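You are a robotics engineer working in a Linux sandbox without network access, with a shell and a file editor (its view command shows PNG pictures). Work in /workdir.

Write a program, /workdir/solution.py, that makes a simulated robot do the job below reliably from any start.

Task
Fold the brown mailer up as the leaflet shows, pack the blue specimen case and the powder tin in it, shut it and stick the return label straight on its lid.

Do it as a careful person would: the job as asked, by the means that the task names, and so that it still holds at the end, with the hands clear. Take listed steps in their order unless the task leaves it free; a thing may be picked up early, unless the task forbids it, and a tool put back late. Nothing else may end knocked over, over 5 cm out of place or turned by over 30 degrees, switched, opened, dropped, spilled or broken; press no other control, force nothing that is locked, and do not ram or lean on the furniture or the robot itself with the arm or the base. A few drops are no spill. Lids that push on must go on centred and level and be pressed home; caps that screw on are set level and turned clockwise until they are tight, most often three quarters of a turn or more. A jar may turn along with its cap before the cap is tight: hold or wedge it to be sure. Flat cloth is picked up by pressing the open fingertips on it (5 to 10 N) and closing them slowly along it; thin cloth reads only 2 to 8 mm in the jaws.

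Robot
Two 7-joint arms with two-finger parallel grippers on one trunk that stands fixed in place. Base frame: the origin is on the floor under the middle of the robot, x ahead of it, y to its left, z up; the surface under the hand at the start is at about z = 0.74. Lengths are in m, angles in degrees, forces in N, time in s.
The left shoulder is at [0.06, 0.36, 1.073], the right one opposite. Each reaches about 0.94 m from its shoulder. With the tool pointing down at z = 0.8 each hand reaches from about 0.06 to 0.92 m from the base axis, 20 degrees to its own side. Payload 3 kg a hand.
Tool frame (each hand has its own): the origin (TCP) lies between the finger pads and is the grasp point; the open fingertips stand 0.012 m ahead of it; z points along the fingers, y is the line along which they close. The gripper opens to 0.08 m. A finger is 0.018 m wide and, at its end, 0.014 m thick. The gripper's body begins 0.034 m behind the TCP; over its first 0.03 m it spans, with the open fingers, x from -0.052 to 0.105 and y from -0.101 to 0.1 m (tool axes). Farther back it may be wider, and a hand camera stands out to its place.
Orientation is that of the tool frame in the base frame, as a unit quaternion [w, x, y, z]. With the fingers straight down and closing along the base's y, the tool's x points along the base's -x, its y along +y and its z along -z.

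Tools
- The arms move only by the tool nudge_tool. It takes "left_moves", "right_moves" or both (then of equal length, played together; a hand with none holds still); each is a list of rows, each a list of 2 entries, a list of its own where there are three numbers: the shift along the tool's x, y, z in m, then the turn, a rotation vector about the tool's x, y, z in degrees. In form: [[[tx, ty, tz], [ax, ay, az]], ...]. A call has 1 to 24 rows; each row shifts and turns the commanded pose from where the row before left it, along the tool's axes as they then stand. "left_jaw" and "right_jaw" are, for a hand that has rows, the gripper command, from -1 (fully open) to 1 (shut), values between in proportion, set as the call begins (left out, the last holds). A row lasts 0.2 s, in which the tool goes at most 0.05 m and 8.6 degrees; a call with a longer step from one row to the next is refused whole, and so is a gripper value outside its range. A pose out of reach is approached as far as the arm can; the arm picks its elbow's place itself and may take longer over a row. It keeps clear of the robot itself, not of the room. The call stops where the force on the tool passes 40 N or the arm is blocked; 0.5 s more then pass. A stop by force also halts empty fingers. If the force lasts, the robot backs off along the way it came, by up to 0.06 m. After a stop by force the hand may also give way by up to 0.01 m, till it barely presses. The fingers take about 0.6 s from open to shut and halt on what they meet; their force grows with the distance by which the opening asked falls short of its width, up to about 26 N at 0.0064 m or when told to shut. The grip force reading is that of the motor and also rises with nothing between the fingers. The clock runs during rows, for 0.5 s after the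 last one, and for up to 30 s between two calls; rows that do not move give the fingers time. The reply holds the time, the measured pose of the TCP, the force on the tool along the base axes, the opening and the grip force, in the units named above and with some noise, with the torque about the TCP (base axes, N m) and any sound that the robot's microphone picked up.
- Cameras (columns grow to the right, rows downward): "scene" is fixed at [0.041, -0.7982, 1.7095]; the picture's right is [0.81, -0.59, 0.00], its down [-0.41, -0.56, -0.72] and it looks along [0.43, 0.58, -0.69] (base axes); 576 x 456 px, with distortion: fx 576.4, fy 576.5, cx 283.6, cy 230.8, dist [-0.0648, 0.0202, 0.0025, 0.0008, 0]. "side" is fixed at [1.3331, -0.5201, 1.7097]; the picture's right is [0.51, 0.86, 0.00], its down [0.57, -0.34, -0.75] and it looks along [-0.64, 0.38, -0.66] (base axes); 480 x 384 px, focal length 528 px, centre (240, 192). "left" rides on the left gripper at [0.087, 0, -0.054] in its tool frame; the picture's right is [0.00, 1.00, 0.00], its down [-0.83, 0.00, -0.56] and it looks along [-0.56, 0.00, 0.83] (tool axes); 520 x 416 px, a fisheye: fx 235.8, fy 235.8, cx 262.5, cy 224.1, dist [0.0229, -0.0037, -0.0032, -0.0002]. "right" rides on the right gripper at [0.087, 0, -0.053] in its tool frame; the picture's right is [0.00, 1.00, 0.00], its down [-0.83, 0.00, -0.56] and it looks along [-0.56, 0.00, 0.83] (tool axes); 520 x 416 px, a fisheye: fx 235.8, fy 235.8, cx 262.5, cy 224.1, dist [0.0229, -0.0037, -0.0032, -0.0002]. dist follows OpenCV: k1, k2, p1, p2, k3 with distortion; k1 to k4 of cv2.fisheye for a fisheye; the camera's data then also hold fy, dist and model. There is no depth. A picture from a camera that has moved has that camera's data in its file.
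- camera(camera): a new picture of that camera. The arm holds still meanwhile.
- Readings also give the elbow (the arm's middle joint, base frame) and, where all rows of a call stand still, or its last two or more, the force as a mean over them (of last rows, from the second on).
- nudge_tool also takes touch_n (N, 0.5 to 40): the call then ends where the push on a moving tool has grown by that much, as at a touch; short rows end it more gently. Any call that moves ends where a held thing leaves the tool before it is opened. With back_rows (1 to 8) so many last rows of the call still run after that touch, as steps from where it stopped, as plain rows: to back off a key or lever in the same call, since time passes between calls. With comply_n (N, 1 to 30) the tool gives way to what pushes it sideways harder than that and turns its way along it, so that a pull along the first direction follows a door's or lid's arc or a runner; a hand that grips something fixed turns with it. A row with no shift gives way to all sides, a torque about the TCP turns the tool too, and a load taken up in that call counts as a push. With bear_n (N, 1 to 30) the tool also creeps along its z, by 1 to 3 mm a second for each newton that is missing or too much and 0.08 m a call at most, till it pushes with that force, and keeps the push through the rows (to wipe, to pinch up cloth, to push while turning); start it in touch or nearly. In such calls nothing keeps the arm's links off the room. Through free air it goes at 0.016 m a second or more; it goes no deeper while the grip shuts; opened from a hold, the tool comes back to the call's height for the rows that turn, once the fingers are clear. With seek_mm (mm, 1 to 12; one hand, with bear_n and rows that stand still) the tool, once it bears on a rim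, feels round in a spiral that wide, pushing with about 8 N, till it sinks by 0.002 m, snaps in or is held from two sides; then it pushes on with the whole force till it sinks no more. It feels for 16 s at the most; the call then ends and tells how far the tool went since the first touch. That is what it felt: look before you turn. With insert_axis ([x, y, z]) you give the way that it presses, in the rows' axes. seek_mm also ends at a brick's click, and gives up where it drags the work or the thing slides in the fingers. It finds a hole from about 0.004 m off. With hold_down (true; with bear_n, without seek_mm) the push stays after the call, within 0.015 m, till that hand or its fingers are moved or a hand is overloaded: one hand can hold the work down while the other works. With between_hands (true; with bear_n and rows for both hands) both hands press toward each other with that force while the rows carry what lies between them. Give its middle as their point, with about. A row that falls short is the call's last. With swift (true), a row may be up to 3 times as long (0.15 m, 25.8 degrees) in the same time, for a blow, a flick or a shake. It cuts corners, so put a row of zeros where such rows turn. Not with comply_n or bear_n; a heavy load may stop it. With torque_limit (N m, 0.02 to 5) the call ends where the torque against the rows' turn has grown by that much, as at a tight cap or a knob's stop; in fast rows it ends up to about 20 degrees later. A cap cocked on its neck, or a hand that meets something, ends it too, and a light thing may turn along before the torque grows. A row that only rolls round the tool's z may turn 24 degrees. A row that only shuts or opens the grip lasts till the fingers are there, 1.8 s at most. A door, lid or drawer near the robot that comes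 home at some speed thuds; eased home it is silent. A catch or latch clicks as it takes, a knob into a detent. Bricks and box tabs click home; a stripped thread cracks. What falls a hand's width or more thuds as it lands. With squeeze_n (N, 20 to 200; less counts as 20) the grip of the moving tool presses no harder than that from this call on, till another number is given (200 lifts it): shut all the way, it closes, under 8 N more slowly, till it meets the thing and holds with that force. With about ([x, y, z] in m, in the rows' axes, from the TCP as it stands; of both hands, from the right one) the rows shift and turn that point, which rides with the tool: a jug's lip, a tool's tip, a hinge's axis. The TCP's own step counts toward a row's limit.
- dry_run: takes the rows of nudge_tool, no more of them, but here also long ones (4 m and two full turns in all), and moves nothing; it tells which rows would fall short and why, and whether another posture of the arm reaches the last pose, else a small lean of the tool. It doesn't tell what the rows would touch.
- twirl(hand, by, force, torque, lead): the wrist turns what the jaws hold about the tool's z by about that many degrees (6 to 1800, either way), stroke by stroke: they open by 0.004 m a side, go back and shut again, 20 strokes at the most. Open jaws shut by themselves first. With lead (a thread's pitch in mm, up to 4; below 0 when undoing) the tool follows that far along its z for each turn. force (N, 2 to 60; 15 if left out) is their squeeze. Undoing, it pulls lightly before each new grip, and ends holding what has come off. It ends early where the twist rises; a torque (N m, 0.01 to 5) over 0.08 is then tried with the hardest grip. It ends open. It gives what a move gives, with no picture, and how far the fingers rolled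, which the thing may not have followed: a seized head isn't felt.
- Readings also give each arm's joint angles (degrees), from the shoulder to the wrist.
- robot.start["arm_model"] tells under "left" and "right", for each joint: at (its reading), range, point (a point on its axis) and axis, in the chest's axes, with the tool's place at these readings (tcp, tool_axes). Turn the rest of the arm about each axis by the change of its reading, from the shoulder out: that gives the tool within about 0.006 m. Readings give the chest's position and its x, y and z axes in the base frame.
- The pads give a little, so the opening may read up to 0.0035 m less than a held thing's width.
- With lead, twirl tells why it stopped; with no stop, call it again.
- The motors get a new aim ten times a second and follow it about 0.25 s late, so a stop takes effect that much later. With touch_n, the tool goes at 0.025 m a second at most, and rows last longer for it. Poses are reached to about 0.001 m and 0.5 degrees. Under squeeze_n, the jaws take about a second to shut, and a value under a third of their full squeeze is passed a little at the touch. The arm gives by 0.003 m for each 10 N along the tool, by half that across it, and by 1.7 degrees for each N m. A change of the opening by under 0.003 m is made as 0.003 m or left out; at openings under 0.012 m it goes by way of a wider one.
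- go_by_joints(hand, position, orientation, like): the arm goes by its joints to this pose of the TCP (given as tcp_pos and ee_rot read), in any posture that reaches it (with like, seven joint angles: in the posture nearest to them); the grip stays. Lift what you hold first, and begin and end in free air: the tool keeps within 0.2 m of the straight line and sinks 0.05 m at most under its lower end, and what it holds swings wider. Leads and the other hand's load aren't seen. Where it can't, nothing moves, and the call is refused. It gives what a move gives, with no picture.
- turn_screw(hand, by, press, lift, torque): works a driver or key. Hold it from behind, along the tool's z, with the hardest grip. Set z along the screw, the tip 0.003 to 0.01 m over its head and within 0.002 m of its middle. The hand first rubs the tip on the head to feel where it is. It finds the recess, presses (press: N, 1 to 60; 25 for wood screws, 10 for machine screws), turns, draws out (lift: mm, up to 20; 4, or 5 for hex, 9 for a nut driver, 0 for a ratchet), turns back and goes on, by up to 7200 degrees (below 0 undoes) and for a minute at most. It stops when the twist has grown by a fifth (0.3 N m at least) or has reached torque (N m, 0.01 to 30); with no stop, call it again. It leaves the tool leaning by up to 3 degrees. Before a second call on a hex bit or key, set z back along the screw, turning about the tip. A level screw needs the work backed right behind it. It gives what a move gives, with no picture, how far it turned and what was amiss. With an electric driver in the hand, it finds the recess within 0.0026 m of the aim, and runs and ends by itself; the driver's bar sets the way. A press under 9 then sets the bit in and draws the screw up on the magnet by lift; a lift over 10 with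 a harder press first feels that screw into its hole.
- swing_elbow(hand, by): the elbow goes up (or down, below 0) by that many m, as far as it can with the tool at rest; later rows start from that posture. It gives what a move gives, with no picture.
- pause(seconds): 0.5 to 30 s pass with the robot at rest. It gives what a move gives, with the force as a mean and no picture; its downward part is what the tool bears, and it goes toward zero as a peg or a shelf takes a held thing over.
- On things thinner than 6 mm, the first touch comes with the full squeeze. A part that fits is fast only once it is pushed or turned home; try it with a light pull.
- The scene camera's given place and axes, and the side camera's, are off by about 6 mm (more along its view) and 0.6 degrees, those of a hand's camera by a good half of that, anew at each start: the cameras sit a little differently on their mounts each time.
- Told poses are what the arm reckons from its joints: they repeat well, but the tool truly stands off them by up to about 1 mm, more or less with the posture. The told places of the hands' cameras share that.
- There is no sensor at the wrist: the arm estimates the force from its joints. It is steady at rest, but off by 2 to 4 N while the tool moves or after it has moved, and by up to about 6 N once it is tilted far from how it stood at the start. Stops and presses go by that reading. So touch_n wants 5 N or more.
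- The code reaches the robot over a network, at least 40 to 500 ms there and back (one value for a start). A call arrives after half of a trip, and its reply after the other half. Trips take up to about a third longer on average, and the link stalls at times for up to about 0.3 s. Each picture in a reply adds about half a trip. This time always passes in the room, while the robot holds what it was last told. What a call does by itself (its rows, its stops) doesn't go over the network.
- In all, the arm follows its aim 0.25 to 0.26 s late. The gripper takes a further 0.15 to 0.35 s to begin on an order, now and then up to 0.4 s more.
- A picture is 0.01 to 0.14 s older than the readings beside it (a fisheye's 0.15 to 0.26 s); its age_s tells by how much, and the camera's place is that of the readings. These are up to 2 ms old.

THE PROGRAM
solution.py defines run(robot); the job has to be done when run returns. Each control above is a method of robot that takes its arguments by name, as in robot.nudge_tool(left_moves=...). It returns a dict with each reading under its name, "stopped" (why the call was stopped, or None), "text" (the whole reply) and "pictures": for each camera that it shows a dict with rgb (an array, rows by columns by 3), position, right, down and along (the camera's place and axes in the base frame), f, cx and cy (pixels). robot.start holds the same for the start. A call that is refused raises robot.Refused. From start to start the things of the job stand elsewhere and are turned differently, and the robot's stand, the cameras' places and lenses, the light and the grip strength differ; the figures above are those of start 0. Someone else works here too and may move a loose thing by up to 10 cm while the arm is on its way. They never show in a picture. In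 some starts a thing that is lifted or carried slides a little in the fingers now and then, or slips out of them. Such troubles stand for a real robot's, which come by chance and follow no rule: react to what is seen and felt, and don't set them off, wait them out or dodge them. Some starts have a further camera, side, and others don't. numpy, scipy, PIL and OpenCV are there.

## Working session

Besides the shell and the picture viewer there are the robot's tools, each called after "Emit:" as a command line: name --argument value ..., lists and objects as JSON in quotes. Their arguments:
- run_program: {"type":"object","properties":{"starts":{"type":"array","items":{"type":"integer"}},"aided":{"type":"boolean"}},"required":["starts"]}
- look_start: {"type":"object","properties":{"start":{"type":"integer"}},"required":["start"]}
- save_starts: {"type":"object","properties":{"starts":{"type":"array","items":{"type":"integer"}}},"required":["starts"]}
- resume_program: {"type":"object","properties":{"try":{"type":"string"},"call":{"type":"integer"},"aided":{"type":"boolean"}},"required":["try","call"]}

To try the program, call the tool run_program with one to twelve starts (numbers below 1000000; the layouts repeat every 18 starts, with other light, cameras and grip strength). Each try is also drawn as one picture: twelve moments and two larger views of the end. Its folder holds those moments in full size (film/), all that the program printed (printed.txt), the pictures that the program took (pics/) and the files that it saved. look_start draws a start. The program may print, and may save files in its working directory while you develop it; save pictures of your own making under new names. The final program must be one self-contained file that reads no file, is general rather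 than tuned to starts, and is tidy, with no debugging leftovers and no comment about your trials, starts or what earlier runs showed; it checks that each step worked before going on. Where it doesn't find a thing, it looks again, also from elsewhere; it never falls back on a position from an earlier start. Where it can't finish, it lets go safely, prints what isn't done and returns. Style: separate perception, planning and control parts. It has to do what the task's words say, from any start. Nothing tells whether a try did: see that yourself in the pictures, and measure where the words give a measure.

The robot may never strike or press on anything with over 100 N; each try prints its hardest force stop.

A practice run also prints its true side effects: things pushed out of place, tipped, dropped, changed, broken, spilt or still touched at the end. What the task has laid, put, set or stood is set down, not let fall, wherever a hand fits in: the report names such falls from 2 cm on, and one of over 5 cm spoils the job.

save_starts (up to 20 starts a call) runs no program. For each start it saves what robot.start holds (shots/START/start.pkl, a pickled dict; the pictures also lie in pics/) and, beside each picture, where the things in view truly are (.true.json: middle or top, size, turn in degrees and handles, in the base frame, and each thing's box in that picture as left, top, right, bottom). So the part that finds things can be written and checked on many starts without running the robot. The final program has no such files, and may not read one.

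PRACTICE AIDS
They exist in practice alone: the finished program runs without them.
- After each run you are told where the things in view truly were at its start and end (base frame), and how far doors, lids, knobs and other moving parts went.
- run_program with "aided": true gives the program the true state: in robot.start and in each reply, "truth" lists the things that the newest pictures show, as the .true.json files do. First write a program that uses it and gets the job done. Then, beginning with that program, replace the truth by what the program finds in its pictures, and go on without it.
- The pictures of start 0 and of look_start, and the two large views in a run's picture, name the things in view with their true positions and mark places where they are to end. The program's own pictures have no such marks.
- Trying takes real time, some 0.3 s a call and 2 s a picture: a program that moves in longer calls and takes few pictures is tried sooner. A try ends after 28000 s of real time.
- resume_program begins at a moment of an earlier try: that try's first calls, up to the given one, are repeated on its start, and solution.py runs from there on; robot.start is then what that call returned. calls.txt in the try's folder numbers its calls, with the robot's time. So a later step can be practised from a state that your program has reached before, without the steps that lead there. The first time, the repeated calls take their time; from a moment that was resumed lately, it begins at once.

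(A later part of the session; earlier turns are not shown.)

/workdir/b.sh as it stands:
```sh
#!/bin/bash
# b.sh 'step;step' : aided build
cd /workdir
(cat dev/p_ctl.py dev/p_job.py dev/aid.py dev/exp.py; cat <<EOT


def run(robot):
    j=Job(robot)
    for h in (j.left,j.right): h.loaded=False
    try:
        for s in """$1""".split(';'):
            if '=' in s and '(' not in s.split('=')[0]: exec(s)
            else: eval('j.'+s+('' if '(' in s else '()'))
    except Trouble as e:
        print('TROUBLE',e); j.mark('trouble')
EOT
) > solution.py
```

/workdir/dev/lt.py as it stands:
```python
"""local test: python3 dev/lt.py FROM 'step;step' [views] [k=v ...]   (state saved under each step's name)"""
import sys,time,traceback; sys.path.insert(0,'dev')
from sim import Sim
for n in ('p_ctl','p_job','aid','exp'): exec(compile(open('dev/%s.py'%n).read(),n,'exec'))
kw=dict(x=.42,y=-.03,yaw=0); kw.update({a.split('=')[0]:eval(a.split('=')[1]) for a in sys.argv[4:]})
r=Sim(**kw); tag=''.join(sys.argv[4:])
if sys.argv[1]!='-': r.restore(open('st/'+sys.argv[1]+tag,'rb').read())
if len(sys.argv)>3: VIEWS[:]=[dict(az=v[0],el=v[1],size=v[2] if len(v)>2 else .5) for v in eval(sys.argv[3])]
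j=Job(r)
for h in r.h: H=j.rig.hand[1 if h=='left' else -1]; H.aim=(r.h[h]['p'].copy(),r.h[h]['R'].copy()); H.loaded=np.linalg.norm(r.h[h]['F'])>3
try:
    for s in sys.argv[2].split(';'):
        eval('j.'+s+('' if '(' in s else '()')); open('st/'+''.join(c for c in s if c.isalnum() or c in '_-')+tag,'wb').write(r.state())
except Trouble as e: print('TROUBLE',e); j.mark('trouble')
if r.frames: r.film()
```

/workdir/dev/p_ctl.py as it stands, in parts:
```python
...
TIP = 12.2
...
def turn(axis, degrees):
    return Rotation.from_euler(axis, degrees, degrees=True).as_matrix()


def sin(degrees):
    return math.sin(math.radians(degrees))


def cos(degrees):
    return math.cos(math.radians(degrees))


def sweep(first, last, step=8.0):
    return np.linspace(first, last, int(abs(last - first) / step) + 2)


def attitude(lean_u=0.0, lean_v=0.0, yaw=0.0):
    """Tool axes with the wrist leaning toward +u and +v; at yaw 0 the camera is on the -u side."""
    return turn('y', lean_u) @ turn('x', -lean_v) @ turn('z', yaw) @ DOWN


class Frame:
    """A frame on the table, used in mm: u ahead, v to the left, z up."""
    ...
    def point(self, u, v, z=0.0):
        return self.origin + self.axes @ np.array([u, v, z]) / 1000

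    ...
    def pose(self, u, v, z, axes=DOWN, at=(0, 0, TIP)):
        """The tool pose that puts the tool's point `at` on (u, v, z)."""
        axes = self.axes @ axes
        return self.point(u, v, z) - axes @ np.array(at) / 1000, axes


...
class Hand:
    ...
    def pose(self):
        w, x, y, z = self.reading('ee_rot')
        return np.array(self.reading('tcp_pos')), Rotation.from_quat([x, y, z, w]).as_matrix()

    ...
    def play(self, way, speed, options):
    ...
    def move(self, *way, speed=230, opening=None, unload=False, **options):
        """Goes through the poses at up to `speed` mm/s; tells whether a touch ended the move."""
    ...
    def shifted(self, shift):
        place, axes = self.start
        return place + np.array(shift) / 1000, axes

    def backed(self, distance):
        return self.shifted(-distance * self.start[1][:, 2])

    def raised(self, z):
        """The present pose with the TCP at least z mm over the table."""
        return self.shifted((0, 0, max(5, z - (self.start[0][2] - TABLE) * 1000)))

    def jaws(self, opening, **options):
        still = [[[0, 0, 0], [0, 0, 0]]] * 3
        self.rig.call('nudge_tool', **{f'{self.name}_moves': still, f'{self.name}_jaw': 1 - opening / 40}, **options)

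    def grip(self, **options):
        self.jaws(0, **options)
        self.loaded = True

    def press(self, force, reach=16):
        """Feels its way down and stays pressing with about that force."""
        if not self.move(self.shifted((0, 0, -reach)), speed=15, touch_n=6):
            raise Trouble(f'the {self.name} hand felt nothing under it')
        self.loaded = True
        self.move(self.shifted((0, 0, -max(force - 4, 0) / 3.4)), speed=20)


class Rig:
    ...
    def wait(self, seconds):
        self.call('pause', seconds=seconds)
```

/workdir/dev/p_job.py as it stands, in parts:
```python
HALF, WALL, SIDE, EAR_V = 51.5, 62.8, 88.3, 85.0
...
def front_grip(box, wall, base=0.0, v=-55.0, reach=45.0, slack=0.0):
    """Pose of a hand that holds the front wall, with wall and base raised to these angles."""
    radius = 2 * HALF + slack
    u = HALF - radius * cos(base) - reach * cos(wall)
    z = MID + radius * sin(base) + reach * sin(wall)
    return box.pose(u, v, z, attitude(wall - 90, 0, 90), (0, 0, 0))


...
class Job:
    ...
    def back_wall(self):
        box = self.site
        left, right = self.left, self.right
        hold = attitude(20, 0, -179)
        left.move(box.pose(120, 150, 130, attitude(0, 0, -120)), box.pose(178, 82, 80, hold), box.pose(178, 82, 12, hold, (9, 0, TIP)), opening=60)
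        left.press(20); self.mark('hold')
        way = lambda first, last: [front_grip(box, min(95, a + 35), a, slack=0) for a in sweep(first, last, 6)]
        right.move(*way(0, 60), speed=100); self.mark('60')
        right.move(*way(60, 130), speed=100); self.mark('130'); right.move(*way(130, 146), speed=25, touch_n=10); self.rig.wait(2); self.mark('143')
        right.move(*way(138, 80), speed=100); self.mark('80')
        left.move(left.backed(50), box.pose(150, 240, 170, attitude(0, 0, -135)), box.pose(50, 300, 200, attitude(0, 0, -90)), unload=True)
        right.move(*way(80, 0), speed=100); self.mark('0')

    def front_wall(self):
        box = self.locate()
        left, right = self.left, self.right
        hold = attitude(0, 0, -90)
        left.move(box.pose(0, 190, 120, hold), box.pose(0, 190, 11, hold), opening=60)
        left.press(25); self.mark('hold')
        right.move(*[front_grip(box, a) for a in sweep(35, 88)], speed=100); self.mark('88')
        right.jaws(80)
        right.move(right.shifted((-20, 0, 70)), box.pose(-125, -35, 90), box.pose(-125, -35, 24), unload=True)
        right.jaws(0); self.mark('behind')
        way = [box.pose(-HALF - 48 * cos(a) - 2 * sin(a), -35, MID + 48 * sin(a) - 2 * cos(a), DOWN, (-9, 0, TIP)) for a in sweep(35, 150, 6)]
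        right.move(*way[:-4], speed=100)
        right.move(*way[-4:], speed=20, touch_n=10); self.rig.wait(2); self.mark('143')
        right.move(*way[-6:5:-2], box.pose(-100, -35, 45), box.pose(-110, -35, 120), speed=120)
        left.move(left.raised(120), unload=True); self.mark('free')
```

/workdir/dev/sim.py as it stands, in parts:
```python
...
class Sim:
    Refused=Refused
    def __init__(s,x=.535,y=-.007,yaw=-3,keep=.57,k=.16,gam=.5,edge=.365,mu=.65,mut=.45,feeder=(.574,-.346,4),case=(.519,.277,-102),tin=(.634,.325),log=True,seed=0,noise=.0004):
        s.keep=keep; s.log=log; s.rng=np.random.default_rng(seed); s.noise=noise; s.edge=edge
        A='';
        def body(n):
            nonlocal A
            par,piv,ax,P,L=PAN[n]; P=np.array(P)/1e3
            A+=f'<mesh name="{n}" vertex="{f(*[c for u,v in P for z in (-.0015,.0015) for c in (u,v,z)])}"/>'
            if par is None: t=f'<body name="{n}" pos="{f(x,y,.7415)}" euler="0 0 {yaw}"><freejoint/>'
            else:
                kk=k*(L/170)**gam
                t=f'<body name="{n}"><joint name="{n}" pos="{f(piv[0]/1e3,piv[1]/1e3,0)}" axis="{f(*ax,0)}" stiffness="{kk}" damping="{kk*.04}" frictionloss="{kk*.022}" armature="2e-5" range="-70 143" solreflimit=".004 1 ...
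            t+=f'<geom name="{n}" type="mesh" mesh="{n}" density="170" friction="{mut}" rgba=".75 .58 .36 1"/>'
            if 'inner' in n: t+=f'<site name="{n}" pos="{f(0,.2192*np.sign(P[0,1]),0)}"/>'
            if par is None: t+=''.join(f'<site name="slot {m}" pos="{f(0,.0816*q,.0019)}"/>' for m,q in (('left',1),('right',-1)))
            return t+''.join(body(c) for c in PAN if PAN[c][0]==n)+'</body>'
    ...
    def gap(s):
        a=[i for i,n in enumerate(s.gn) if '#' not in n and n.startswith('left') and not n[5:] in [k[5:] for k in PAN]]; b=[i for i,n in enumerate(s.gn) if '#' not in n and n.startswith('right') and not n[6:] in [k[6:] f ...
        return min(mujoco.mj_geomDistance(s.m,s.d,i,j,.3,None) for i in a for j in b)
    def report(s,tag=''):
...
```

View /workdir/runs/025_start0/film.png

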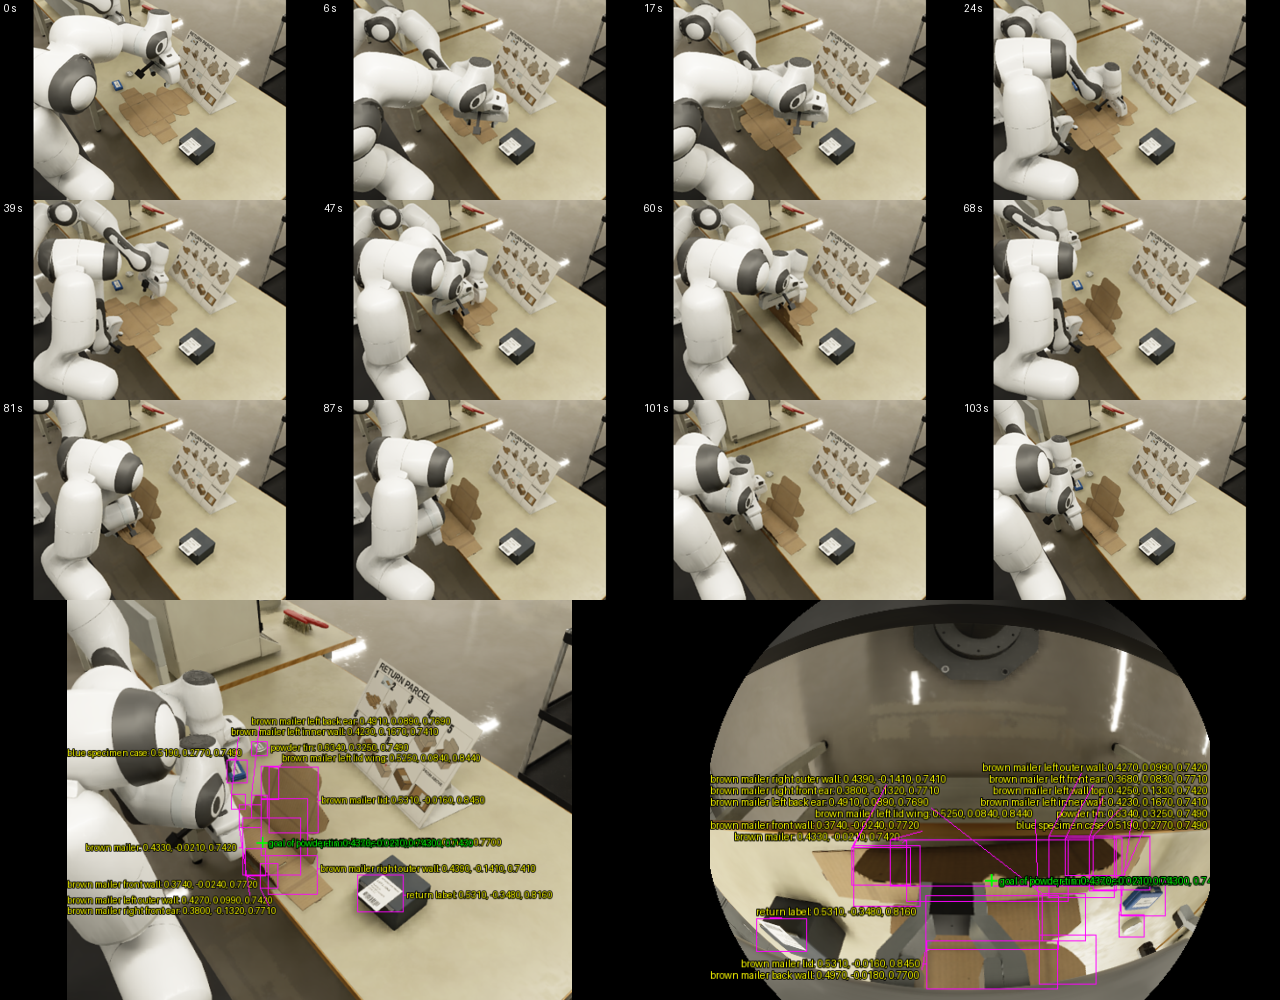

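```bash
cd /workdir && cut -c1-150 runs/025_start0/calls.txt; ls runs/025_start0/pics | grep png
```

```text
1 0.2 s camera
2 2.5 s nudge_tool
3 6.0 s nudge_tool
4 7.8 s nudge_tool
5 8.9 s nudge_tool
6 12.3 s nudge_tool
7 13.5 s nudge_tool
8 14.6 s nudge_tool
9 14.9 s camera
10 15.3 s camera
11 17.3 s nudge_tool
12 19.3 s nudge_tool
13 20.4 s nudge_tool
14 24.2 s nudge_tool
15 25.4 s nudge_tool
16 26.8 s nudge_tool
17 28.9 s nudge_tool
18 29.2 s camera
19 30.8 s nudge_tool
20 33.2 s nudge_tool
21 33.5 s camera
22 39.5 s nudge_tool
23 40.5 s nudge_tool
24 42.4 s nudge_tool
25 43.6 s nudge_tool
26 44.0 s camera
27 47.3 s nudge_tool
28 47.6 s camera
29 51.2 s nudge_tool
30 51.5 s camera
31 53.9 s nudge_tool
32 56.7 s pause
33 57.0 s camera
34 60.2 s nudge_tool
35 60.5 s camera
36 64.5 s nudge_tool
37 68.4 s nudge_tool
38 68.7 s camera
39 69.1 s camera
40 71.5 s nudge_tool
41 73.4 s nudge_tool
42 74.6 s nudge_tool
43 74.9 s camera
44 77.5 s nudge_tool
45 77.8 s camera
46 80.5 s nudge_tool
47 84.4 s nudge_tool
48 86.7 s nudge_tool
49 87.0 s camera
50 91.6 s nudge_tool
51 94.3 s nudge_tool
52 97.1 s pause
53 97.4 s camera
54 100.6 s nudge_tool
55 102.0 s nudge_tool
56 102.4 s camera
000_left.png
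000_right.png
000_scene.png
000_side.png
001_side.png
011_side.png
012_side.png
022_side.png
026_side.png
032_side.png
035_side.png
037_side.png
041_side.png
044_side.png
048_side.png
049_side.png
054_side.png
056_side.png
062_side.png
067_side.png
071_side.png
```

```bash
cd /workdir && cat > dev/exp.py <<'E'
def _bwtest(self):
    self.aidcams=('side','scene','left','right')
    left,right=self.left,self.right
    box=self.site=Frame(.42,-.02,0)
    self.mark('now')
    right.loaded=True
    hold = attitude(20, 0, -179)
    left.loaded=False
    left.move(left.shifted((0,0,8)),speed=30); left.press(22)
    way = lambda first, last,s: [front_grip(box, min(95, a + 35), a, slack=s) for a in sweep(first, last, 6)]
    right.move(front_grip(box,95,144,slack=-6),speed=20); self.mark('s-6')
    self.rig.wait(10)
    right.move(front_grip(box,95,148,slack=-6),speed=10); self.mark('148')
    self.aidcams=('side',)
    right.move(*way(140, 80,-4), speed=100); self.mark('80')
    left.move(left.backed(50), box.pose(150, 240, 170, attitude(0, 0, -135)), box.pose(50, 300, 200, attitude(0, 0, -90)), unload=True)
    self.mark('free')
    right.move(*way(80, 0,0), speed=100); self.mark('0')
Job.bwtest=_bwtest
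E
./b.sh "bwtest"
```

```text
(no output)
```

Emit:
resume_program --try "025_start0" --call 33 --aided true

```text
start 0: the program ran to its end; ended at 93 s after 24 calls; force stops 0; side effects: parcel front is still touched; picture: runs/026_start0/film.png
truly, at the start (base frame, m): brown mailer middle [0.535, -0.007, 0.741], turned -93.0 degrees; blue specimen case middle [0.519, 0.277, 0.749], turned -102.0 degrees; brown mailer inside top [0.539, -0.007, 0.743], turned -93.0 degrees; powder tin middle [0.634, 0.325, 0.749], turned -96.0 degrees; return label middle [0.531, -0.348, 0.816], turned -86.0 degrees; brown mailer right wall top middle [0.526, -0.162, 0.741], turned to -0.0 degrees (shut 90.0, open 0.0); brown mailer right outer wall middle [0.528, -0.127, 0.741], turned to -0.0 degrees (shut 90.0, open 0.0); brown mailer right inner wall middle [0.524, -0.196, 0.741], turned to -0.0 degrees (shut 90.0, open 0.0); brown mailer right front ear middle [0.447, -0.11, 0.741], turned to -0.0 degrees (shut 90.0, open 0.0); brown mailer right back ear middle [0.61, -0.119, 0.741], turned to 0.0 degrees (shut 90.0, open 0.0); label feeder middle [0.574, -0.346, 0.777], turned -86.0 degrees; brown mailer left inner wall middle [0.545, 0.181, 0.741], turned to -0.0 degrees (shut 90.0, open 0.0); brown mailer front wall middle [0.452, -0.002, 0.741], turned to 0.0 degrees (shut 90.0, open 0.0); brown mailer back wall middle [0.618, -0.012, 0.741], turned to -0.0 degrees (shut 90.0, open 0.0); brown mailer left wall top middle [0.543, 0.147, 0.741], turned to -0.0 degrees (shut 90.0, open 0.0); brown mailer right lid wing middle [0.693, -0.116, 0.741], turned to 0.0 degrees (shut 90.0, open 0.0)
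truly, at the end (base frame, m): brown mailer middle [0.417, -0.021, 0.743], turned -90.0 degrees; blue specimen case middle [0.519, 0.277, 0.749], turned -102.0 degrees; brown mailer inside top [0.421, -0.021, 0.744], turned -90.0 degrees; powder tin middle [0.634, 0.325, 0.749], turned -96.0 degrees; return label middle [0.531, -0.348, 0.816], turned -86.0 degrees; brown mailer front wall middle [0.34, -0.02, 0.761], turned to 32.1 degrees (shut 90.0, open 0.0); brown mailer right front ear middle [0.34, -0.128, 0.76], turned to 0.1 degrees (shut 90.0, open 0.0); brown mailer right outer wall middle [0.416, -0.141, 0.743], turned to 0.5 degrees (shut 90.0, open 0.0); brown mailer right wall top middle [0.416, -0.176, 0.743], turned to -0.0 degrees (shut 90.0, open 0.0); brown mailer right back ear middle [0.479, -0.129, 0.769], turned to 0.0 degrees (shut 90.0, open 0.0); brown mailer back wall middle [0.48, -0.021, 0.771], turned to 69.6 degrees (shut 90.0, open 0.0); brown mailer right inner wall middle [0.416, -0.21, 0.743], turned to -0.0 degrees (shut 90.0, open 0.0); brown mailer left front ear middle [0.341, 0.087, 0.76], turned to -1.5 degrees (shut 90.0, open 0.0); brown mailer left outer wall middle [0.418, 0.099, 0.743], turned to 0.1 degrees (shut 90.0, open 0.0); brown mailer right lid wing middle [0.509, -0.122, 0.847], turned to 0.0 degrees (shut 90.0, open 0.0); brown mailer lid middle [0.51, -0.022, 0.847], turned to 0.4 degrees (shut 90.0, open 0.0)
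truly, parts that move: brown mailer right wall top turns from 90 (shut) to 0 (open) degrees: -0 at the start, -0 to -0 on the way, -0 at the end; brown mailer right outer wall turns from 90 (shut) to 0 (open) degrees: -0 at the start, -3.4 to 0.5 on the way, 0.5 at the end; brown mailer right inner wall turns from 90 (shut) to 0 (open) degrees: -0 at the start, -0 to -0 on the way, -0 at the end; brown mailer right front ear turns from 90 (shut) to 0 (open) degrees: -0 at the start, -0 to 0.1 on the way, 0.1 at the end; brown mailer right back ear turns from 90 (shut) to 0 (open) degrees: 0 at the start, 0 to 0.1 on the way, 0 at the end; brown mailer left inner wall turns from 90 (shut) to 0 (open) degrees: -0 at the start, -0 to -0 on the way, -0 at the end; brown mailer front wall turns from 90 (shut) to 0 (open) degrees: 0 at the start, -49.5 to 32.1 on the way, 32.1 at the end; brown mailer back wall turns from 90 (shut) to 0 (open) degrees: -0 at the start, -0 to 138.2 on the way, 69.6 at the end
now      t57 [0.513, -0.022, 0.78] -0.0 tilt 146 fw=-50 l=9 F [ 0  2 12] [-5 -2  5] w 59.5 3.1
s-6      t64 [0.516, -0.021, 0.776] -0.3 tilt 139 fw=-45 low=-3 row=-3 bw=138 F [-3  5 13] [ 3 -4 15] w 59.5 2.9
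148      t79 [0.517, -0.021, 0.777] -0.0 tilt 142 fw=-46 l=3 low=-3 row=-3 F [-2  4 12] [-1 -5 24] w 59.5 2.9
80       t84 [0.466, -0.021, 0.792] -0.0 tilt 78 fw=16 bw=78 F [-2  5 13] [ 2 -2  4] w 59.5 2.9
free     t88 [0.465, -0.021, 0.792] -0.0 tilt 79 fw=15 bw=79 F [0 1 0] [1 0 4] w 60.1 2.9
0        t92 [0.417, -0.021, 0.743] -0.3 tilt 1 fw=32 bw=70 F [0 1 1] [3 0 1] w 60.1 2.9
```

```bash
cd /workdir
sed -i 's/range="-70 143"/range="-70 175"/; s/keep=.57/keep=.53/' dev/sim.py && python3 - <<'E'
s=open('dev/p_job.py').read()
s=s.replace("way = lambda first, last: [front_grip(box, min(95, a + 35), a, slack=0) for a in sweep(first, last, 6)]","way = lambda first, last: [front_grip(box, min(95, a + 35), a, slack=-5 * min(1, a / 60)) for a in sweep(first, last, 6)]")
s=s.replace("right.move(*way(60, 130), speed=100); self.mark('130'); right.move(*way(130, 146), speed=25, touch_n=10); self.rig.wait(2); self.mark('143')","right.move(*way(60, 130), speed=100); right.move(*way(130, 142), speed=25); self.rig.wait(2); self.mark('143')")
s=s.replace("right.move(*way(138, 80)","right.move(*way(142, 80)")
s=s.replace("for a in sweep(35, 150, 6)]","for a in sweep(35, 141, 6)]").replace("right.move(*way[-4:], speed=20, touch_n=10)","right.move(*way[-4:], speed=20)")
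s=s.replace("        left.move(left.raised(120), unload=True); self.mark('free')\n","        self.mark('free')\n")
s+='''
    def hold_front(self, side, box=None):
        box = self.box = box or self.locate()
        hand = self.rig.hand[side]
        axes = attitude(0, 25 * side, -90 * side)
        at = lambda z: box.pose(-HALF - 2, 40 * side, z, axes, (0, 0, 0))
        hand.move(hand.raised(120), at(110), opening=50, unload=True)
        hand.move(at(46), speed=150)
        hand.grip()
        hand.move(hand.shifted((0, 0, -3)), speed=20); self.mark('holding')

    def ears(self, side, top=120, low=14):
        box = self.box
        hand = self.rig.hand[side]
        axes = attitude(0, 45 * side, 90 * side)

        def at(end, fold, z, radius=38, gap=0):
            off = 1.5 + gap
            u = end * (HALF + (4 if end > 0 else 2) - radius * sin(fold) + off * cos(fold))
            v = side * (EAR_V + radius * cos(fold) + off * sin(fold))
            edge = 40 + 12 * (np.clip((fold - 70) / 40, 0, 1) if end > 0 else np.clip((110 - fold) / 40, 0, 1))
            return box.pose(u, v, z, axes, (9, -side * edge, TIP))
        hand.move(hand.raised(120), unload=True)
        hand.move(box.pose(20, 210 * side, 120, axes), box.pose(30, 170 * side, 30, axes), opening=80)
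        hand.move(at(1, 0, low + 7, 75, 12), at(1, 0, low + 7, 38, 12), speed=150); self.mark('behind')
        hand.move(*[at(1, a, low + 7) for a in sweep(0, 60, 10)], speed=100); self.mark('60')
        hand.move(*[at(1, a, low + 7) for a in sweep(60, top, 10)], speed=100); self.rig.wait(2); self.mark('top')
        hand.move(*[at(1, a, low + 7) for a in sweep(top, 80, 10)], hand.shifted((0, 90 * side, 30)), speed=150); self.mark('back ear')
        hand.move(at(-1, 0, 35, 80, 12), at(-1, 0, 35, 38, 12), speed=200); self.mark('before')
        hand.move(*[at(-1, a, 35 + max(0, a - 90) * .35) for a in sweep(0, 150, 10)], speed=100); self.rig.wait(2); self.mark('150')
        hand.move(*[at(-1, a, 35 + max(0, a - 90) * .35) for a in sweep(150, 85, 10)], box.pose(-60, 170 * side, 70, axes), speed=150); self.mark('front ear')
'''
open('dev/p_job.py','w').write(s)
s=open('dev/lt.py').read()
s=s.replace("j=Job(r)\n","j=Job(r); j.box=j.locate(); j.site=Frame(.42,-.02,0)\n")
open('dev/lt.py','w').write(s)
E
python3 dev/lt.py - "take_front_wall;back_wall;front_wall" "[]" | tail -8; python3 dev/lt.py front_wall "hold_front(-1);ears(1)" "[(150,25,.45)]"
```

```text
88         t49 [ 0.417 -0.02   0.744] -90.0 tilt 0.5 fw=88 bw=71 gap0
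       front wall~R f 52.0, L f~L inner wall 23.6
behind     t55 [ 0.417 -0.02   0.742] -90.0 tilt 0.0 fw=47 bw=72 gap93
       front wall~R f 52.0, L f~L inner wall 23.1
143        t62 [ 0.42  -0.02   0.742] -89.2 tilt 0.1 fw=136 bw=71 gap70
       L f~L inner wall 23.4, front wall~R f 4.0
free       t64 [ 0.42  -0.02   0.742] -89.1 tilt 0.0 fw=73 bw=71 gap92
       front wall~R f 3.9, L f~L inner wall 23.1
holding    t70 [ 0.419 -0.02   0.742] -89.3 tilt 0.1 fw=90 bw=72 gap149
       L f~L inner wall 22.4, front wall~R f 52.0
behind     t78 [ 0.418 -0.02   0.742] -88.9 tilt 0.1 fw=90 bw=73 gap120
       front wall~R f 52.1
60         t80 [ 0.418 -0.021  0.742] -88.7 tilt 0.1 fw=90 bw=77 lfe=-39 lbe=54 gap93
       front wall~R f 52.0, L back ear~L f 1.5, L f~L front ear 2.0
TROUBLE the left hand was stopped in row 1 (left hand): the force on the tool passed its limit at 40 N
trouble    t83 [ 0.417 -0.035  0.742] -85.4 tilt 0.5 fw=89 bw=77 lfe=-70 lbe=94 gap64
       front wall~R f 52.9, L f~L front ear 35.4, L back ear~L f 3.4, L body~L lid wing 1.1, R cam~R front ear 8.4
```

View /workdir/v/a.png

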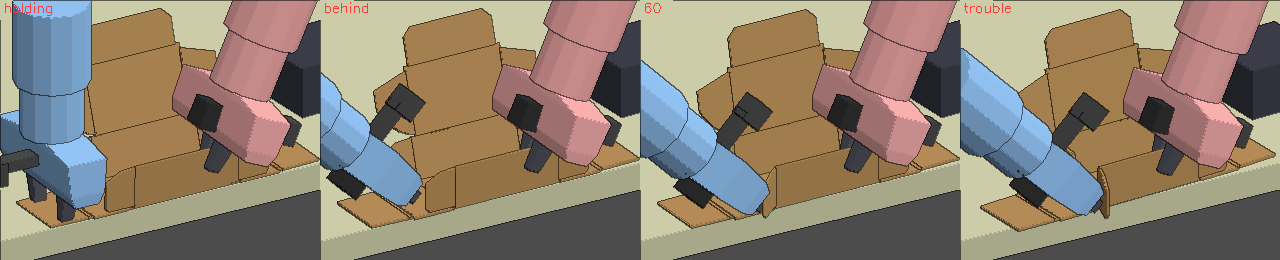

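```bash
cd /workdir && python3 - <<'E'
s=open('dev/p_job.py').read()
s=s.replace("attitude(0, 25 * side, -90 * side)","attitude(0, 8 * side, -90 * side)").replace("-HALF - 2, 40 * side, z","-HALF - 2, 50 * side, z")
a=s.index("        hand.move(box.pose(20, 210 * side, 120, axes)")
s=s[:a]+'''        hand.move(box.pose(-120, 190 * side, 130, axes), at(-1, 0, 50, 38, 25), opening=80)
        hand.move(at(-1, 0, 35, 38, 10), speed=150); self.mark('before')
        way = lambda first, last: [at(-1, a, 35 + max(0, a - 90) * .3) for a in sweep(first, last, 10)]
        hand.move(*way(0, 90), speed=100); self.mark('90')
        hand.move(*way(90, 150), speed=100); self.rig.wait(2); self.mark('150')
        hand.move(*way(150, 90), box.pose(-30, 170 * side, 50, axes), speed=150); self.mark('front ear')
        hand.move(at(1, 0, low + 7, 75, 12), at(1, 0, low + 7, 38, 12), speed=150); self.mark('behind')
        hand.move(*[at(1, a, low + 7) for a in sweep(0, 60, 10)], speed=100); self.mark('60')
        hand.move(*[at(1, a, low + 7) for a in sweep(60, top, 10)], speed=100); self.rig.wait(2); self.mark('top')
        hand.move(*[at(1, a, low + 7) for a in sweep(top, 90, 10)], hand.shifted((0, 110 * side, 30)), speed=150); self.mark('back ear')
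'''
open('dev/p_job.py','w').write(s)
E
python3 dev/lt.py front_wall "hold_front(-1);ears(1)" "[(150,35,.4)]"
```

```text
holding    t70 [ 0.419 -0.02   0.742] -89.4 tilt 0.1 fw=90 bw=72 gap0
       L f~L inner wall 22.9, front wall~R f 52.0
before     t78 [ 0.418 -0.02   0.742] -89.0 tilt 0.1 fw=90 bw=73 gap108
       front wall~R f 52.0
90         t80 [ 0.419 -0.02   0.742] -89.4 tilt 0.1 fw=90 bw=73 lfe=88 gap68
       front wall~R f 52.0, L f~L front ear 2.0
150        t84 [ 0.418 -0.02   0.742] -88.5 tilt 0.1 fw=90 bw=73 lfe=145 gap0
       front wall~R f 52.0, L f~L front ear 3.3
front ear  t86 [ 0.418 -0.02   0.742] -88.8 tilt 0.1 fw=90 bw=73 lfe=79 gap147
       front wall~R f 52.0, L f~L front ear 3.1
behind     t88 [ 0.418 -0.02   0.742] -88.8 tilt 0.1 fw=90 bw=73 lfe=79 gap113
       front wall~R f 52.0
60         t90 [ 0.418 -0.02   0.742] -88.8 tilt 0.1 fw=90 bw=77 lfe=79 lbe=55 gap84
       front wall~R f 52.0, L back ear~L f 1.3
top        t93 [ 0.42  -0.022  0.742] -90.4 tilt 0.2 fw=90 bw=82 lfe=79 lbe=115 gap48
       front wall~R f 52.2, L back ear~L f 3.6, L body~L lid wing 3.1
back ear   t95 [ 0.419 -0.021  0.742] -89.5 tilt 0.1 fw=90 bw=73 lfe=79 lbe=62 gap160
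       front wall~R f 52.1, L body~L lid wing 3.2, L back ear~L f 2.6
```

View /workdir/v/a.png

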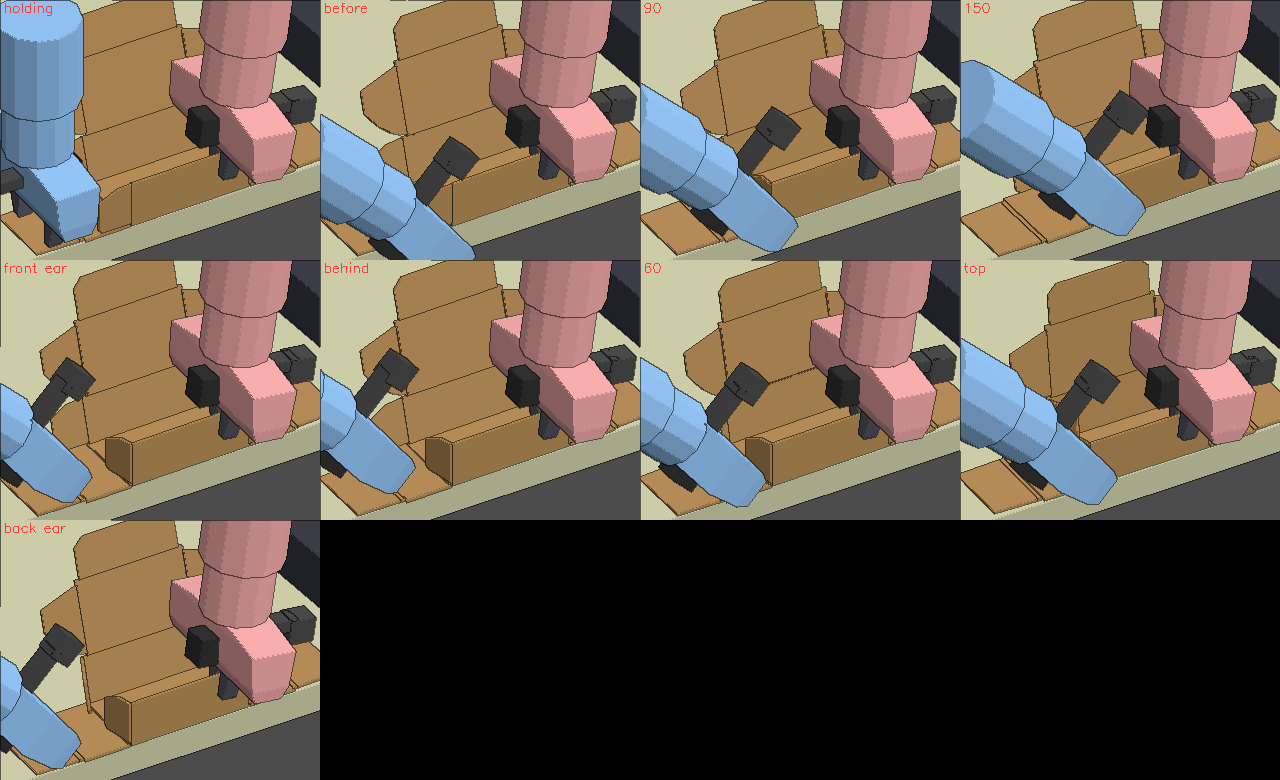

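```bash
cd /workdir && python3 - <<'E'
s=open('dev/p_job.py').read()
s=s.replace('''        hand.move(hand.raised(120), at(110), opening=50, unload=True)
''','''        hand.move(hand.raised(130), box.pose(-70, 120 * side, 130, axes), at(110), opening=50, unload=True)
''')
s+='''
    def let_go(self, side):
        hand = self.rig.hand[side]
        hand.jaws(40)
        hand.move(hand.raised(110), unload=True)
        hand.move(hand.shifted((-20, 130 * side, 20)))

    def lift_side(self, side):
        box = self.box
        hand, holder = self.rig.hand[side], self.rig.hand[-side]
        axes = attitude(0, 45 * side, 90 * side)
        at = lambda v, z: box.pose(-30, v * side, z, axes, (9, 0, TIP))
        held = holder.start
        roll = box.axes @ turn('x', 7 * side) @ box.axes.T
        pivot = box.point(0, -SIDE * side, -2)
        hand.move(at(236, 70), opening=0)
        hand.move(at(236, 17), speed=120)
        holder.move((pivot + roll @ (held[0] - pivot), roll @ held[1]), speed=40); self.mark('rolled')
        hand.move(at(202, 17), at(196, 40), speed=100)
        holder.move(held, speed=40); self.mark('under')
        hand.move(*[at(SIDE + (113 - a * .13) * cos(a), (113 - a * .13) * sin(a)) for a in sweep(25, 95)], speed=100); self.mark('up')
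        hand.move(at(65, 95), at(50, 88), speed=100); self.rig.wait(1); self.mark('curl')
        hand.move(at(70, 100), at(120, 115), at(180, 125), speed=150); self.mark('back')

    def roll_side(self, side):
        box = self.box
        hand, holder = self.rig.hand[side], self.rig.hand[-side]
        at = lambda v, z, opening: box.pose(-8, (v + opening / 2) * side, z)
        hand.move(at(190, 140, 80), opening=80)
        hand.move(at(165, 88, 80), speed=200); self.mark('ready')
        hand.move(at(120, 98, 80), at(85, 98, 80), at(66, 85, 80), at(60, 66, 80), speed=100); self.mark('over')
        self.let_go(-side); self.mark('let go')
        hand.move(at(56, 62, 40), opening=40, speed=40); self.mark('narrow')
        hand.move(at(52, 40, 40), at(52, 24, 40), speed=50); self.mark('down')
        for opening in (30, 20, 10):
            hand.move(at(91 - opening, 24, opening), opening=opening, speed=20); self.mark(str(opening))
        hand.grip(); self.mark('pinch')
'''
open('dev/p_job.py','w').write(s)
s=open('dev/sim.py').read()
s=s.replace("return min(mujoco.mj_geomDistance(s.m,s.d,i,j,.3,None) for i in a for j in b)","return min(mujoco.mj_geomDistance(s.m,s.d,i,j,.3,None) or 1 for i in a for j in b)")
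open('dev/sim.py','w').write(s)
E
python3 dev/lt.py ears1 "let_go(-1);hold_front(1);ears(-1)" "[]" | tail -3;  python3 dev/lt.py ears-1 "lift_side(-1);roll_side(-1)" "[(-165,25,.4)]"
```

```text
       front wall~L f 52.2, R back ear~R f 3.6, R body~R lid wing 2.6
back ear   t132 [ 0.422 -0.019  0.742] -87.8 tilt 0.1 fw=90 bw=73 lfe=78 lbe=62 rfe=78 rbe=62 gap160
       front wall~L f 52.1, R body~R lid wing 3.0, R back ear~R f 2.6
rolled     t135 [ 0.421 -0.018  0.75 ] -88.4 tilt 5.7 fw=90 bw=73 lfe=78 lbe=62 low=6 rfe=78 rbe=62 gap222
       front wall~L f 52.0
under      t137 [ 0.422 -0.019  0.742] -88.4 tilt 0.1 fw=90 bw=73 lfe=78 lbe=62 rfe=78 rbe=62 row=16 rwt=8 riw=8 gap176
       front wall~L f 52.0, R f~R inner wall 0.5
up         t140 [ 0.422 -0.019  0.742] -88.3 tilt 0.1 fw=90 bw=65 lfe=78 lbe=62 rfe=87 rbe=73 row=59 rwt=43 riw=37 gap74
       front wall~L f 52.0, R f~R inner wall 1.3
curl       t141 [ 0.422 -0.019  0.742] -88.3 tilt 0.1 fw=90 bw=71 lfe=78 lbe=62 rfe=84 rbe=62 row=39 rwt=40 riw=36 gap46
       front wall~L f 52.0, R f~R inner wall 1.4, R body~R inner wall 0.6, R block~R inner wall 0.5
back       t143 [ 0.422 -0.019  0.742] -88.3 tilt 0.1 fw=90 bw=73 lfe=78 lbe=62 rfe=82 rbe=62 row=32 rwt=32 riw=29 gap171
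       front wall~L f 52.0, R block~R inner wall 0.2
ready      t147 [ 0.422 -0.019  0.742] -88.3 tilt 0.1 fw=90 bw=73 lfe=78 lbe=62 rfe=82 rbe=62 row=32 rwt=32 riw=29 gap112
       front wall~L f 52.0
over       t149 [ 0.422 -0.019  0.742] -88.3 tilt 0.1 fw=90 bw=73 lfe=78 lbe=62 rfe=83 rbe=62 row=36 rwt=34 riw=30 gap5
       front wall~L f 52.0, R f~R inner wall 1.0
let go     t152 [ 0.426 -0.019  0.742] -89.9 tilt 0.1 fw=73 bw=72 lfe=78 lbe=62 rfe=78 rbe=62 row=36 rwt=32 riw=30 gap133
       front wall~L f 52.0, R f~R inner wall 0.3
narrow     t153 [0.432 0.023 0.742] -93.1 tilt 0.1 fw=73 bw=71 lfe=78 lbe=62 rfe=78 rbe=62 row=38 rwt=34 riw=31 gap110
       R f~R inner wall 1.5
down       t155 [0.421 0.045 0.761] -91.4 tilt 12.8 fw=73 bw=72 lfe=78 lbe=62 rfe=76 rbe=62 row=15 rwt=44 riw=42 gap115
       R f~R inner wall 2.4, R body~R inner wall 2.5, R f~R front ear 6.4
30         t156 [0.421 0.051 0.762] -91.4 tilt 13.1 fw=73 bw=72 lfe=78 lbe=62 rfe=76 rbe=62 row=16 rwt=40 riw=39 gap119
       R body~R inner wall 3.0, R f~R inner wall 2.1
20         t157 [0.421 0.054 0.761] -91.2 tilt 12.9 fw=73 bw=72 lfe=78 lbe=62 rfe=76 rbe=62 row=16 rwt=39 riw=38 gap123
       R body~R inner wall 2.6, R f~R inner wall 2.0
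10         t157 [0.421 0.054 0.761] -91.1 tilt 12.6 fw=73 bw=72 lfe=78 lbe=62 rfe=76 rbe=62 row=16 rwt=39 riw=38 gap128
       R f~R inner wall 0.4, R body~R inner wall 1.2
pinch      t159 [0.412 0.049 0.762] -87.8 tilt 13.2 fw=72 bw=72 lfe=78 lbe=62 rfe=76 rbe=62 row=16 rwt=44 riw=44 gap128
       R f~R inner wall 52.0, R body~R inner wall 15.7
```

View /workdir/v/a.png

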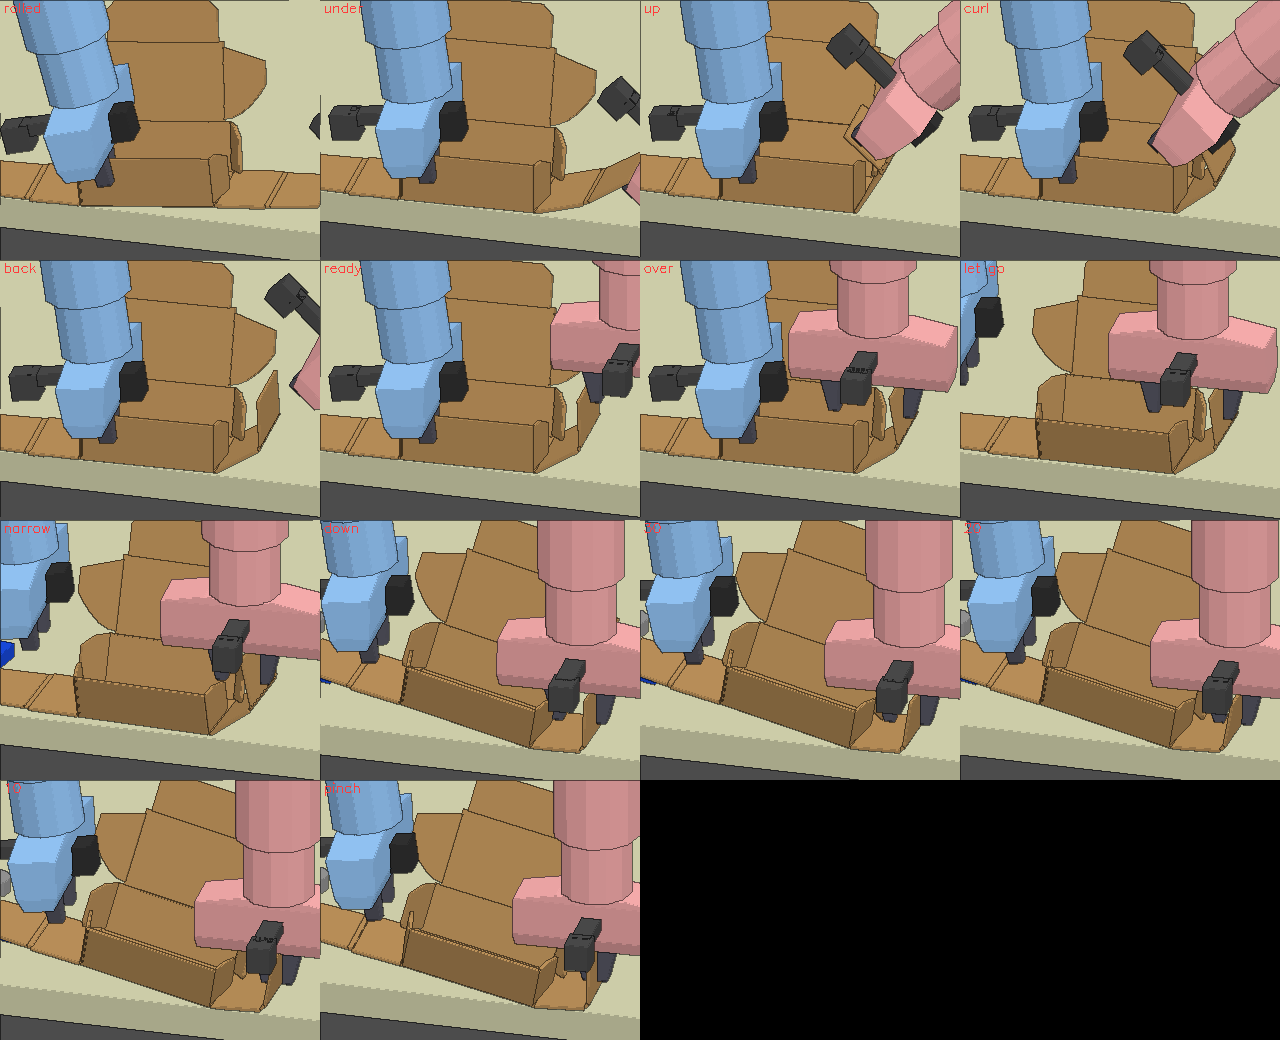

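```bash
cd /workdir && python3 - <<'E'
s=open('dev/p_job.py').read()
s=s.replace("def hold_front(self, side, box=None):","def hold_front(self, side, lean=8, v=50, z=46, box=None):")
s=s.replace("attitude(0, 8 * side, -90 * side)","attitude(0, lean * side, -90 * side)")
s=s.replace("at = lambda z: box.pose(-HALF - 2, 50 * side, z, axes, (0, 0, 0))","at = lambda z: box.pose(-HALF - 1, v * side, z, axes, (0, 0, 0))").replace("hand.move(at(46), speed=150)","hand.move(at(z), speed=150)")
a=s.index("        hand.move(*[at(SIDE + (113")
b=s.index("    def roll_side")
s=s[:a]+'''        hand.move(at(165, 62), at(140, 55), speed=100); self.mark('half')
        hand.move(at(115, 50), at(90, 48), speed=60); self.rig.wait(1); self.mark('up')
        hand.move(at(140, 40), at(200, 70), at(220, 130), speed=150); self.mark('back')

'''+'''    def roll_side(self, side):
        box = self.box
        hand, holder = self.rig.hand[side], self.rig.hand[-side]
        at = lambda v, z, lean, opening: box.pose(-4, v * side, z, attitude(0, lean * side), (0, side * opening / 2, TIP))
        hand.move(at(235, 110, 45, 55), opening=55)
        hand.move(at(220, 48, 45, 55), speed=200); self.mark('ready')
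        hand.move(at(130, 48, 45, 55), speed=100); self.mark('half')
        hand.move(at(90, 48, 45, 55), speed=60); self.mark('over')
        for v, z, lean, opening in ((90, 42, 30, 55), (90, 33, 15, 42), (90, 26, 6, 28), (90, 24, 0, 18), (90, 24, 0, 10)):
            hand.move(at(v, z, lean, opening), opening=opening, speed=30); self.mark(str(opening))
        hand.grip(); self.mark('pinch')
'''
open('dev/p_job.py','w').write(s)
E
python3 dev/lt.py ears1 "let_go(-1);hold_front(1,35,60,53);ears(-1)" "[]" | tail -3;  python3 dev/lt.py ears-1 "lift_side(-1);roll_side(-1)" "[(-175,15,.4)]"
```

```text
       front wall~L f 52.1, R back ear~R f 3.3, R body~R lid wing 1.9
back ear   t132 [ 0.423 -0.018  0.742] -88.0 tilt 0.1 fw=90 bw=73 lfe=78 lbe=62 rfe=78 rbe=62 gap197
       front wall~L f 52.1, R body~R lid wing 2.5, R back ear~R f 2.5
rolled     t135 [ 0.422 -0.018  0.751] -88.4 tilt 6.1 fw=90 bw=73 lfe=78 lbe=62 low=6 rfe=78 rbe=62 gap261
       front wall~L f 52.0
under      t137 [ 0.422 -0.019  0.742] -88.4 tilt 0.1 fw=90 bw=73 lfe=78 lbe=62 rfe=78 rbe=61 row=16 rwt=8 riw=8 gap210
       front wall~L f 52.7, R f~R inner wall 0.5
half       t138 [ 0.423 -0.018  0.742] -88.4 tilt 0.1 fw=90 bw=73 lfe=78 lbe=62 rfe=78 rbe=61 row=18 rwt=51 riw=45 gap160
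       front wall~L f 52.0, R f~R inner wall 1.8
TROUBLE the right hand was stopped in row 5 (right hand): the force on the tool passed its limit at 41 N
trouble    t140 [ 0.422 -0.016  0.742] -88.2 tilt 0.1 fw=90 bw=72 lfe=78 lbe=62 rfe=82 rbe=87 row=31 rwt=98 riw=23 gap137
       front wall~L f 52.0, R f~R inner wall 41.2
```

View /workdir/v/a.png

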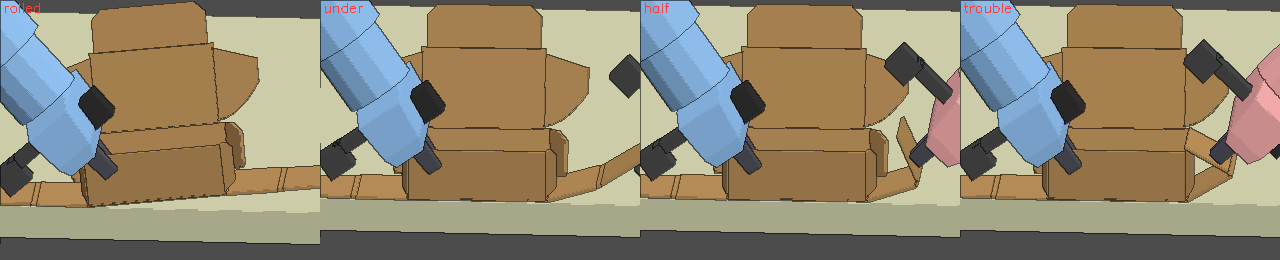

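```bash
cd /workdir && python3 - <<'E'
s=open('dev/p_job.py').read()
a=s.index("        hand.move(at(165, 62), at(140, 55)")
b=s.index("        hand.move(at(140, 40), at(200, 70)")
s=s[:a]+'''        arc = lambda radius, first, last: [at(SIDE + radius * cos(a) + 1.5 * sin(a), radius * sin(a)) for a in sweep(first, last, 10)]
        hand.move(*arc(112, 25, 50), *arc(106, 55, 68), speed=100); self.mark('arc')
        hand.move(at(175, 75), at(185, 40), at(170, 17), at(138, 17), speed=120); self.mark('low')
        hand.move(*arc(52, 20, 60), speed=80); self.mark('60')
        hand.move(*arc(52, 60, 90), speed=60); self.rig.wait(1); self.mark('up')
'''+s[b:]
open('dev/p_job.py','w').write(s)
E
python3 dev/lt.py ears-1 "lift_side(-1);roll_side(-1)" "[(-175,15,.4)]"
```

```text
rolled     t135 [ 0.422 -0.018  0.751] -88.4 tilt 6.1 fw=90 bw=73 lfe=78 lbe=62 low=6 rfe=78 rbe=62 gap261
       front wall~L f 52.0
under      t137 [ 0.422 -0.019  0.742] -88.4 tilt 0.1 fw=90 bw=73 lfe=78 lbe=62 rfe=78 rbe=61 row=16 rwt=8 riw=8 gap210
       front wall~L f 52.7, R f~R inner wall 0.5
arc        t139 [ 0.423 -0.019  0.742] -88.4 tilt 0.1 fw=90 bw=72 lfe=78 lbe=62 rfe=79 rbe=61 row=22 rwt=42 riw=40 gap170
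       front wall~L f 52.0, R f~R inner wall 0.9
TROUBLE the right hand was stopped in row 5 (right hand): the force on the tool passed its limit at 40 N
trouble    t140 [ 0.423 -0.017  0.742] -88.3 tilt 0.1 fw=90 bw=72 lfe=78 lbe=62 rfe=78 rbe=61 rwt=16 riw=34 gap209
       front wall~L f 52.0, R f~R inner wall 55.6
```

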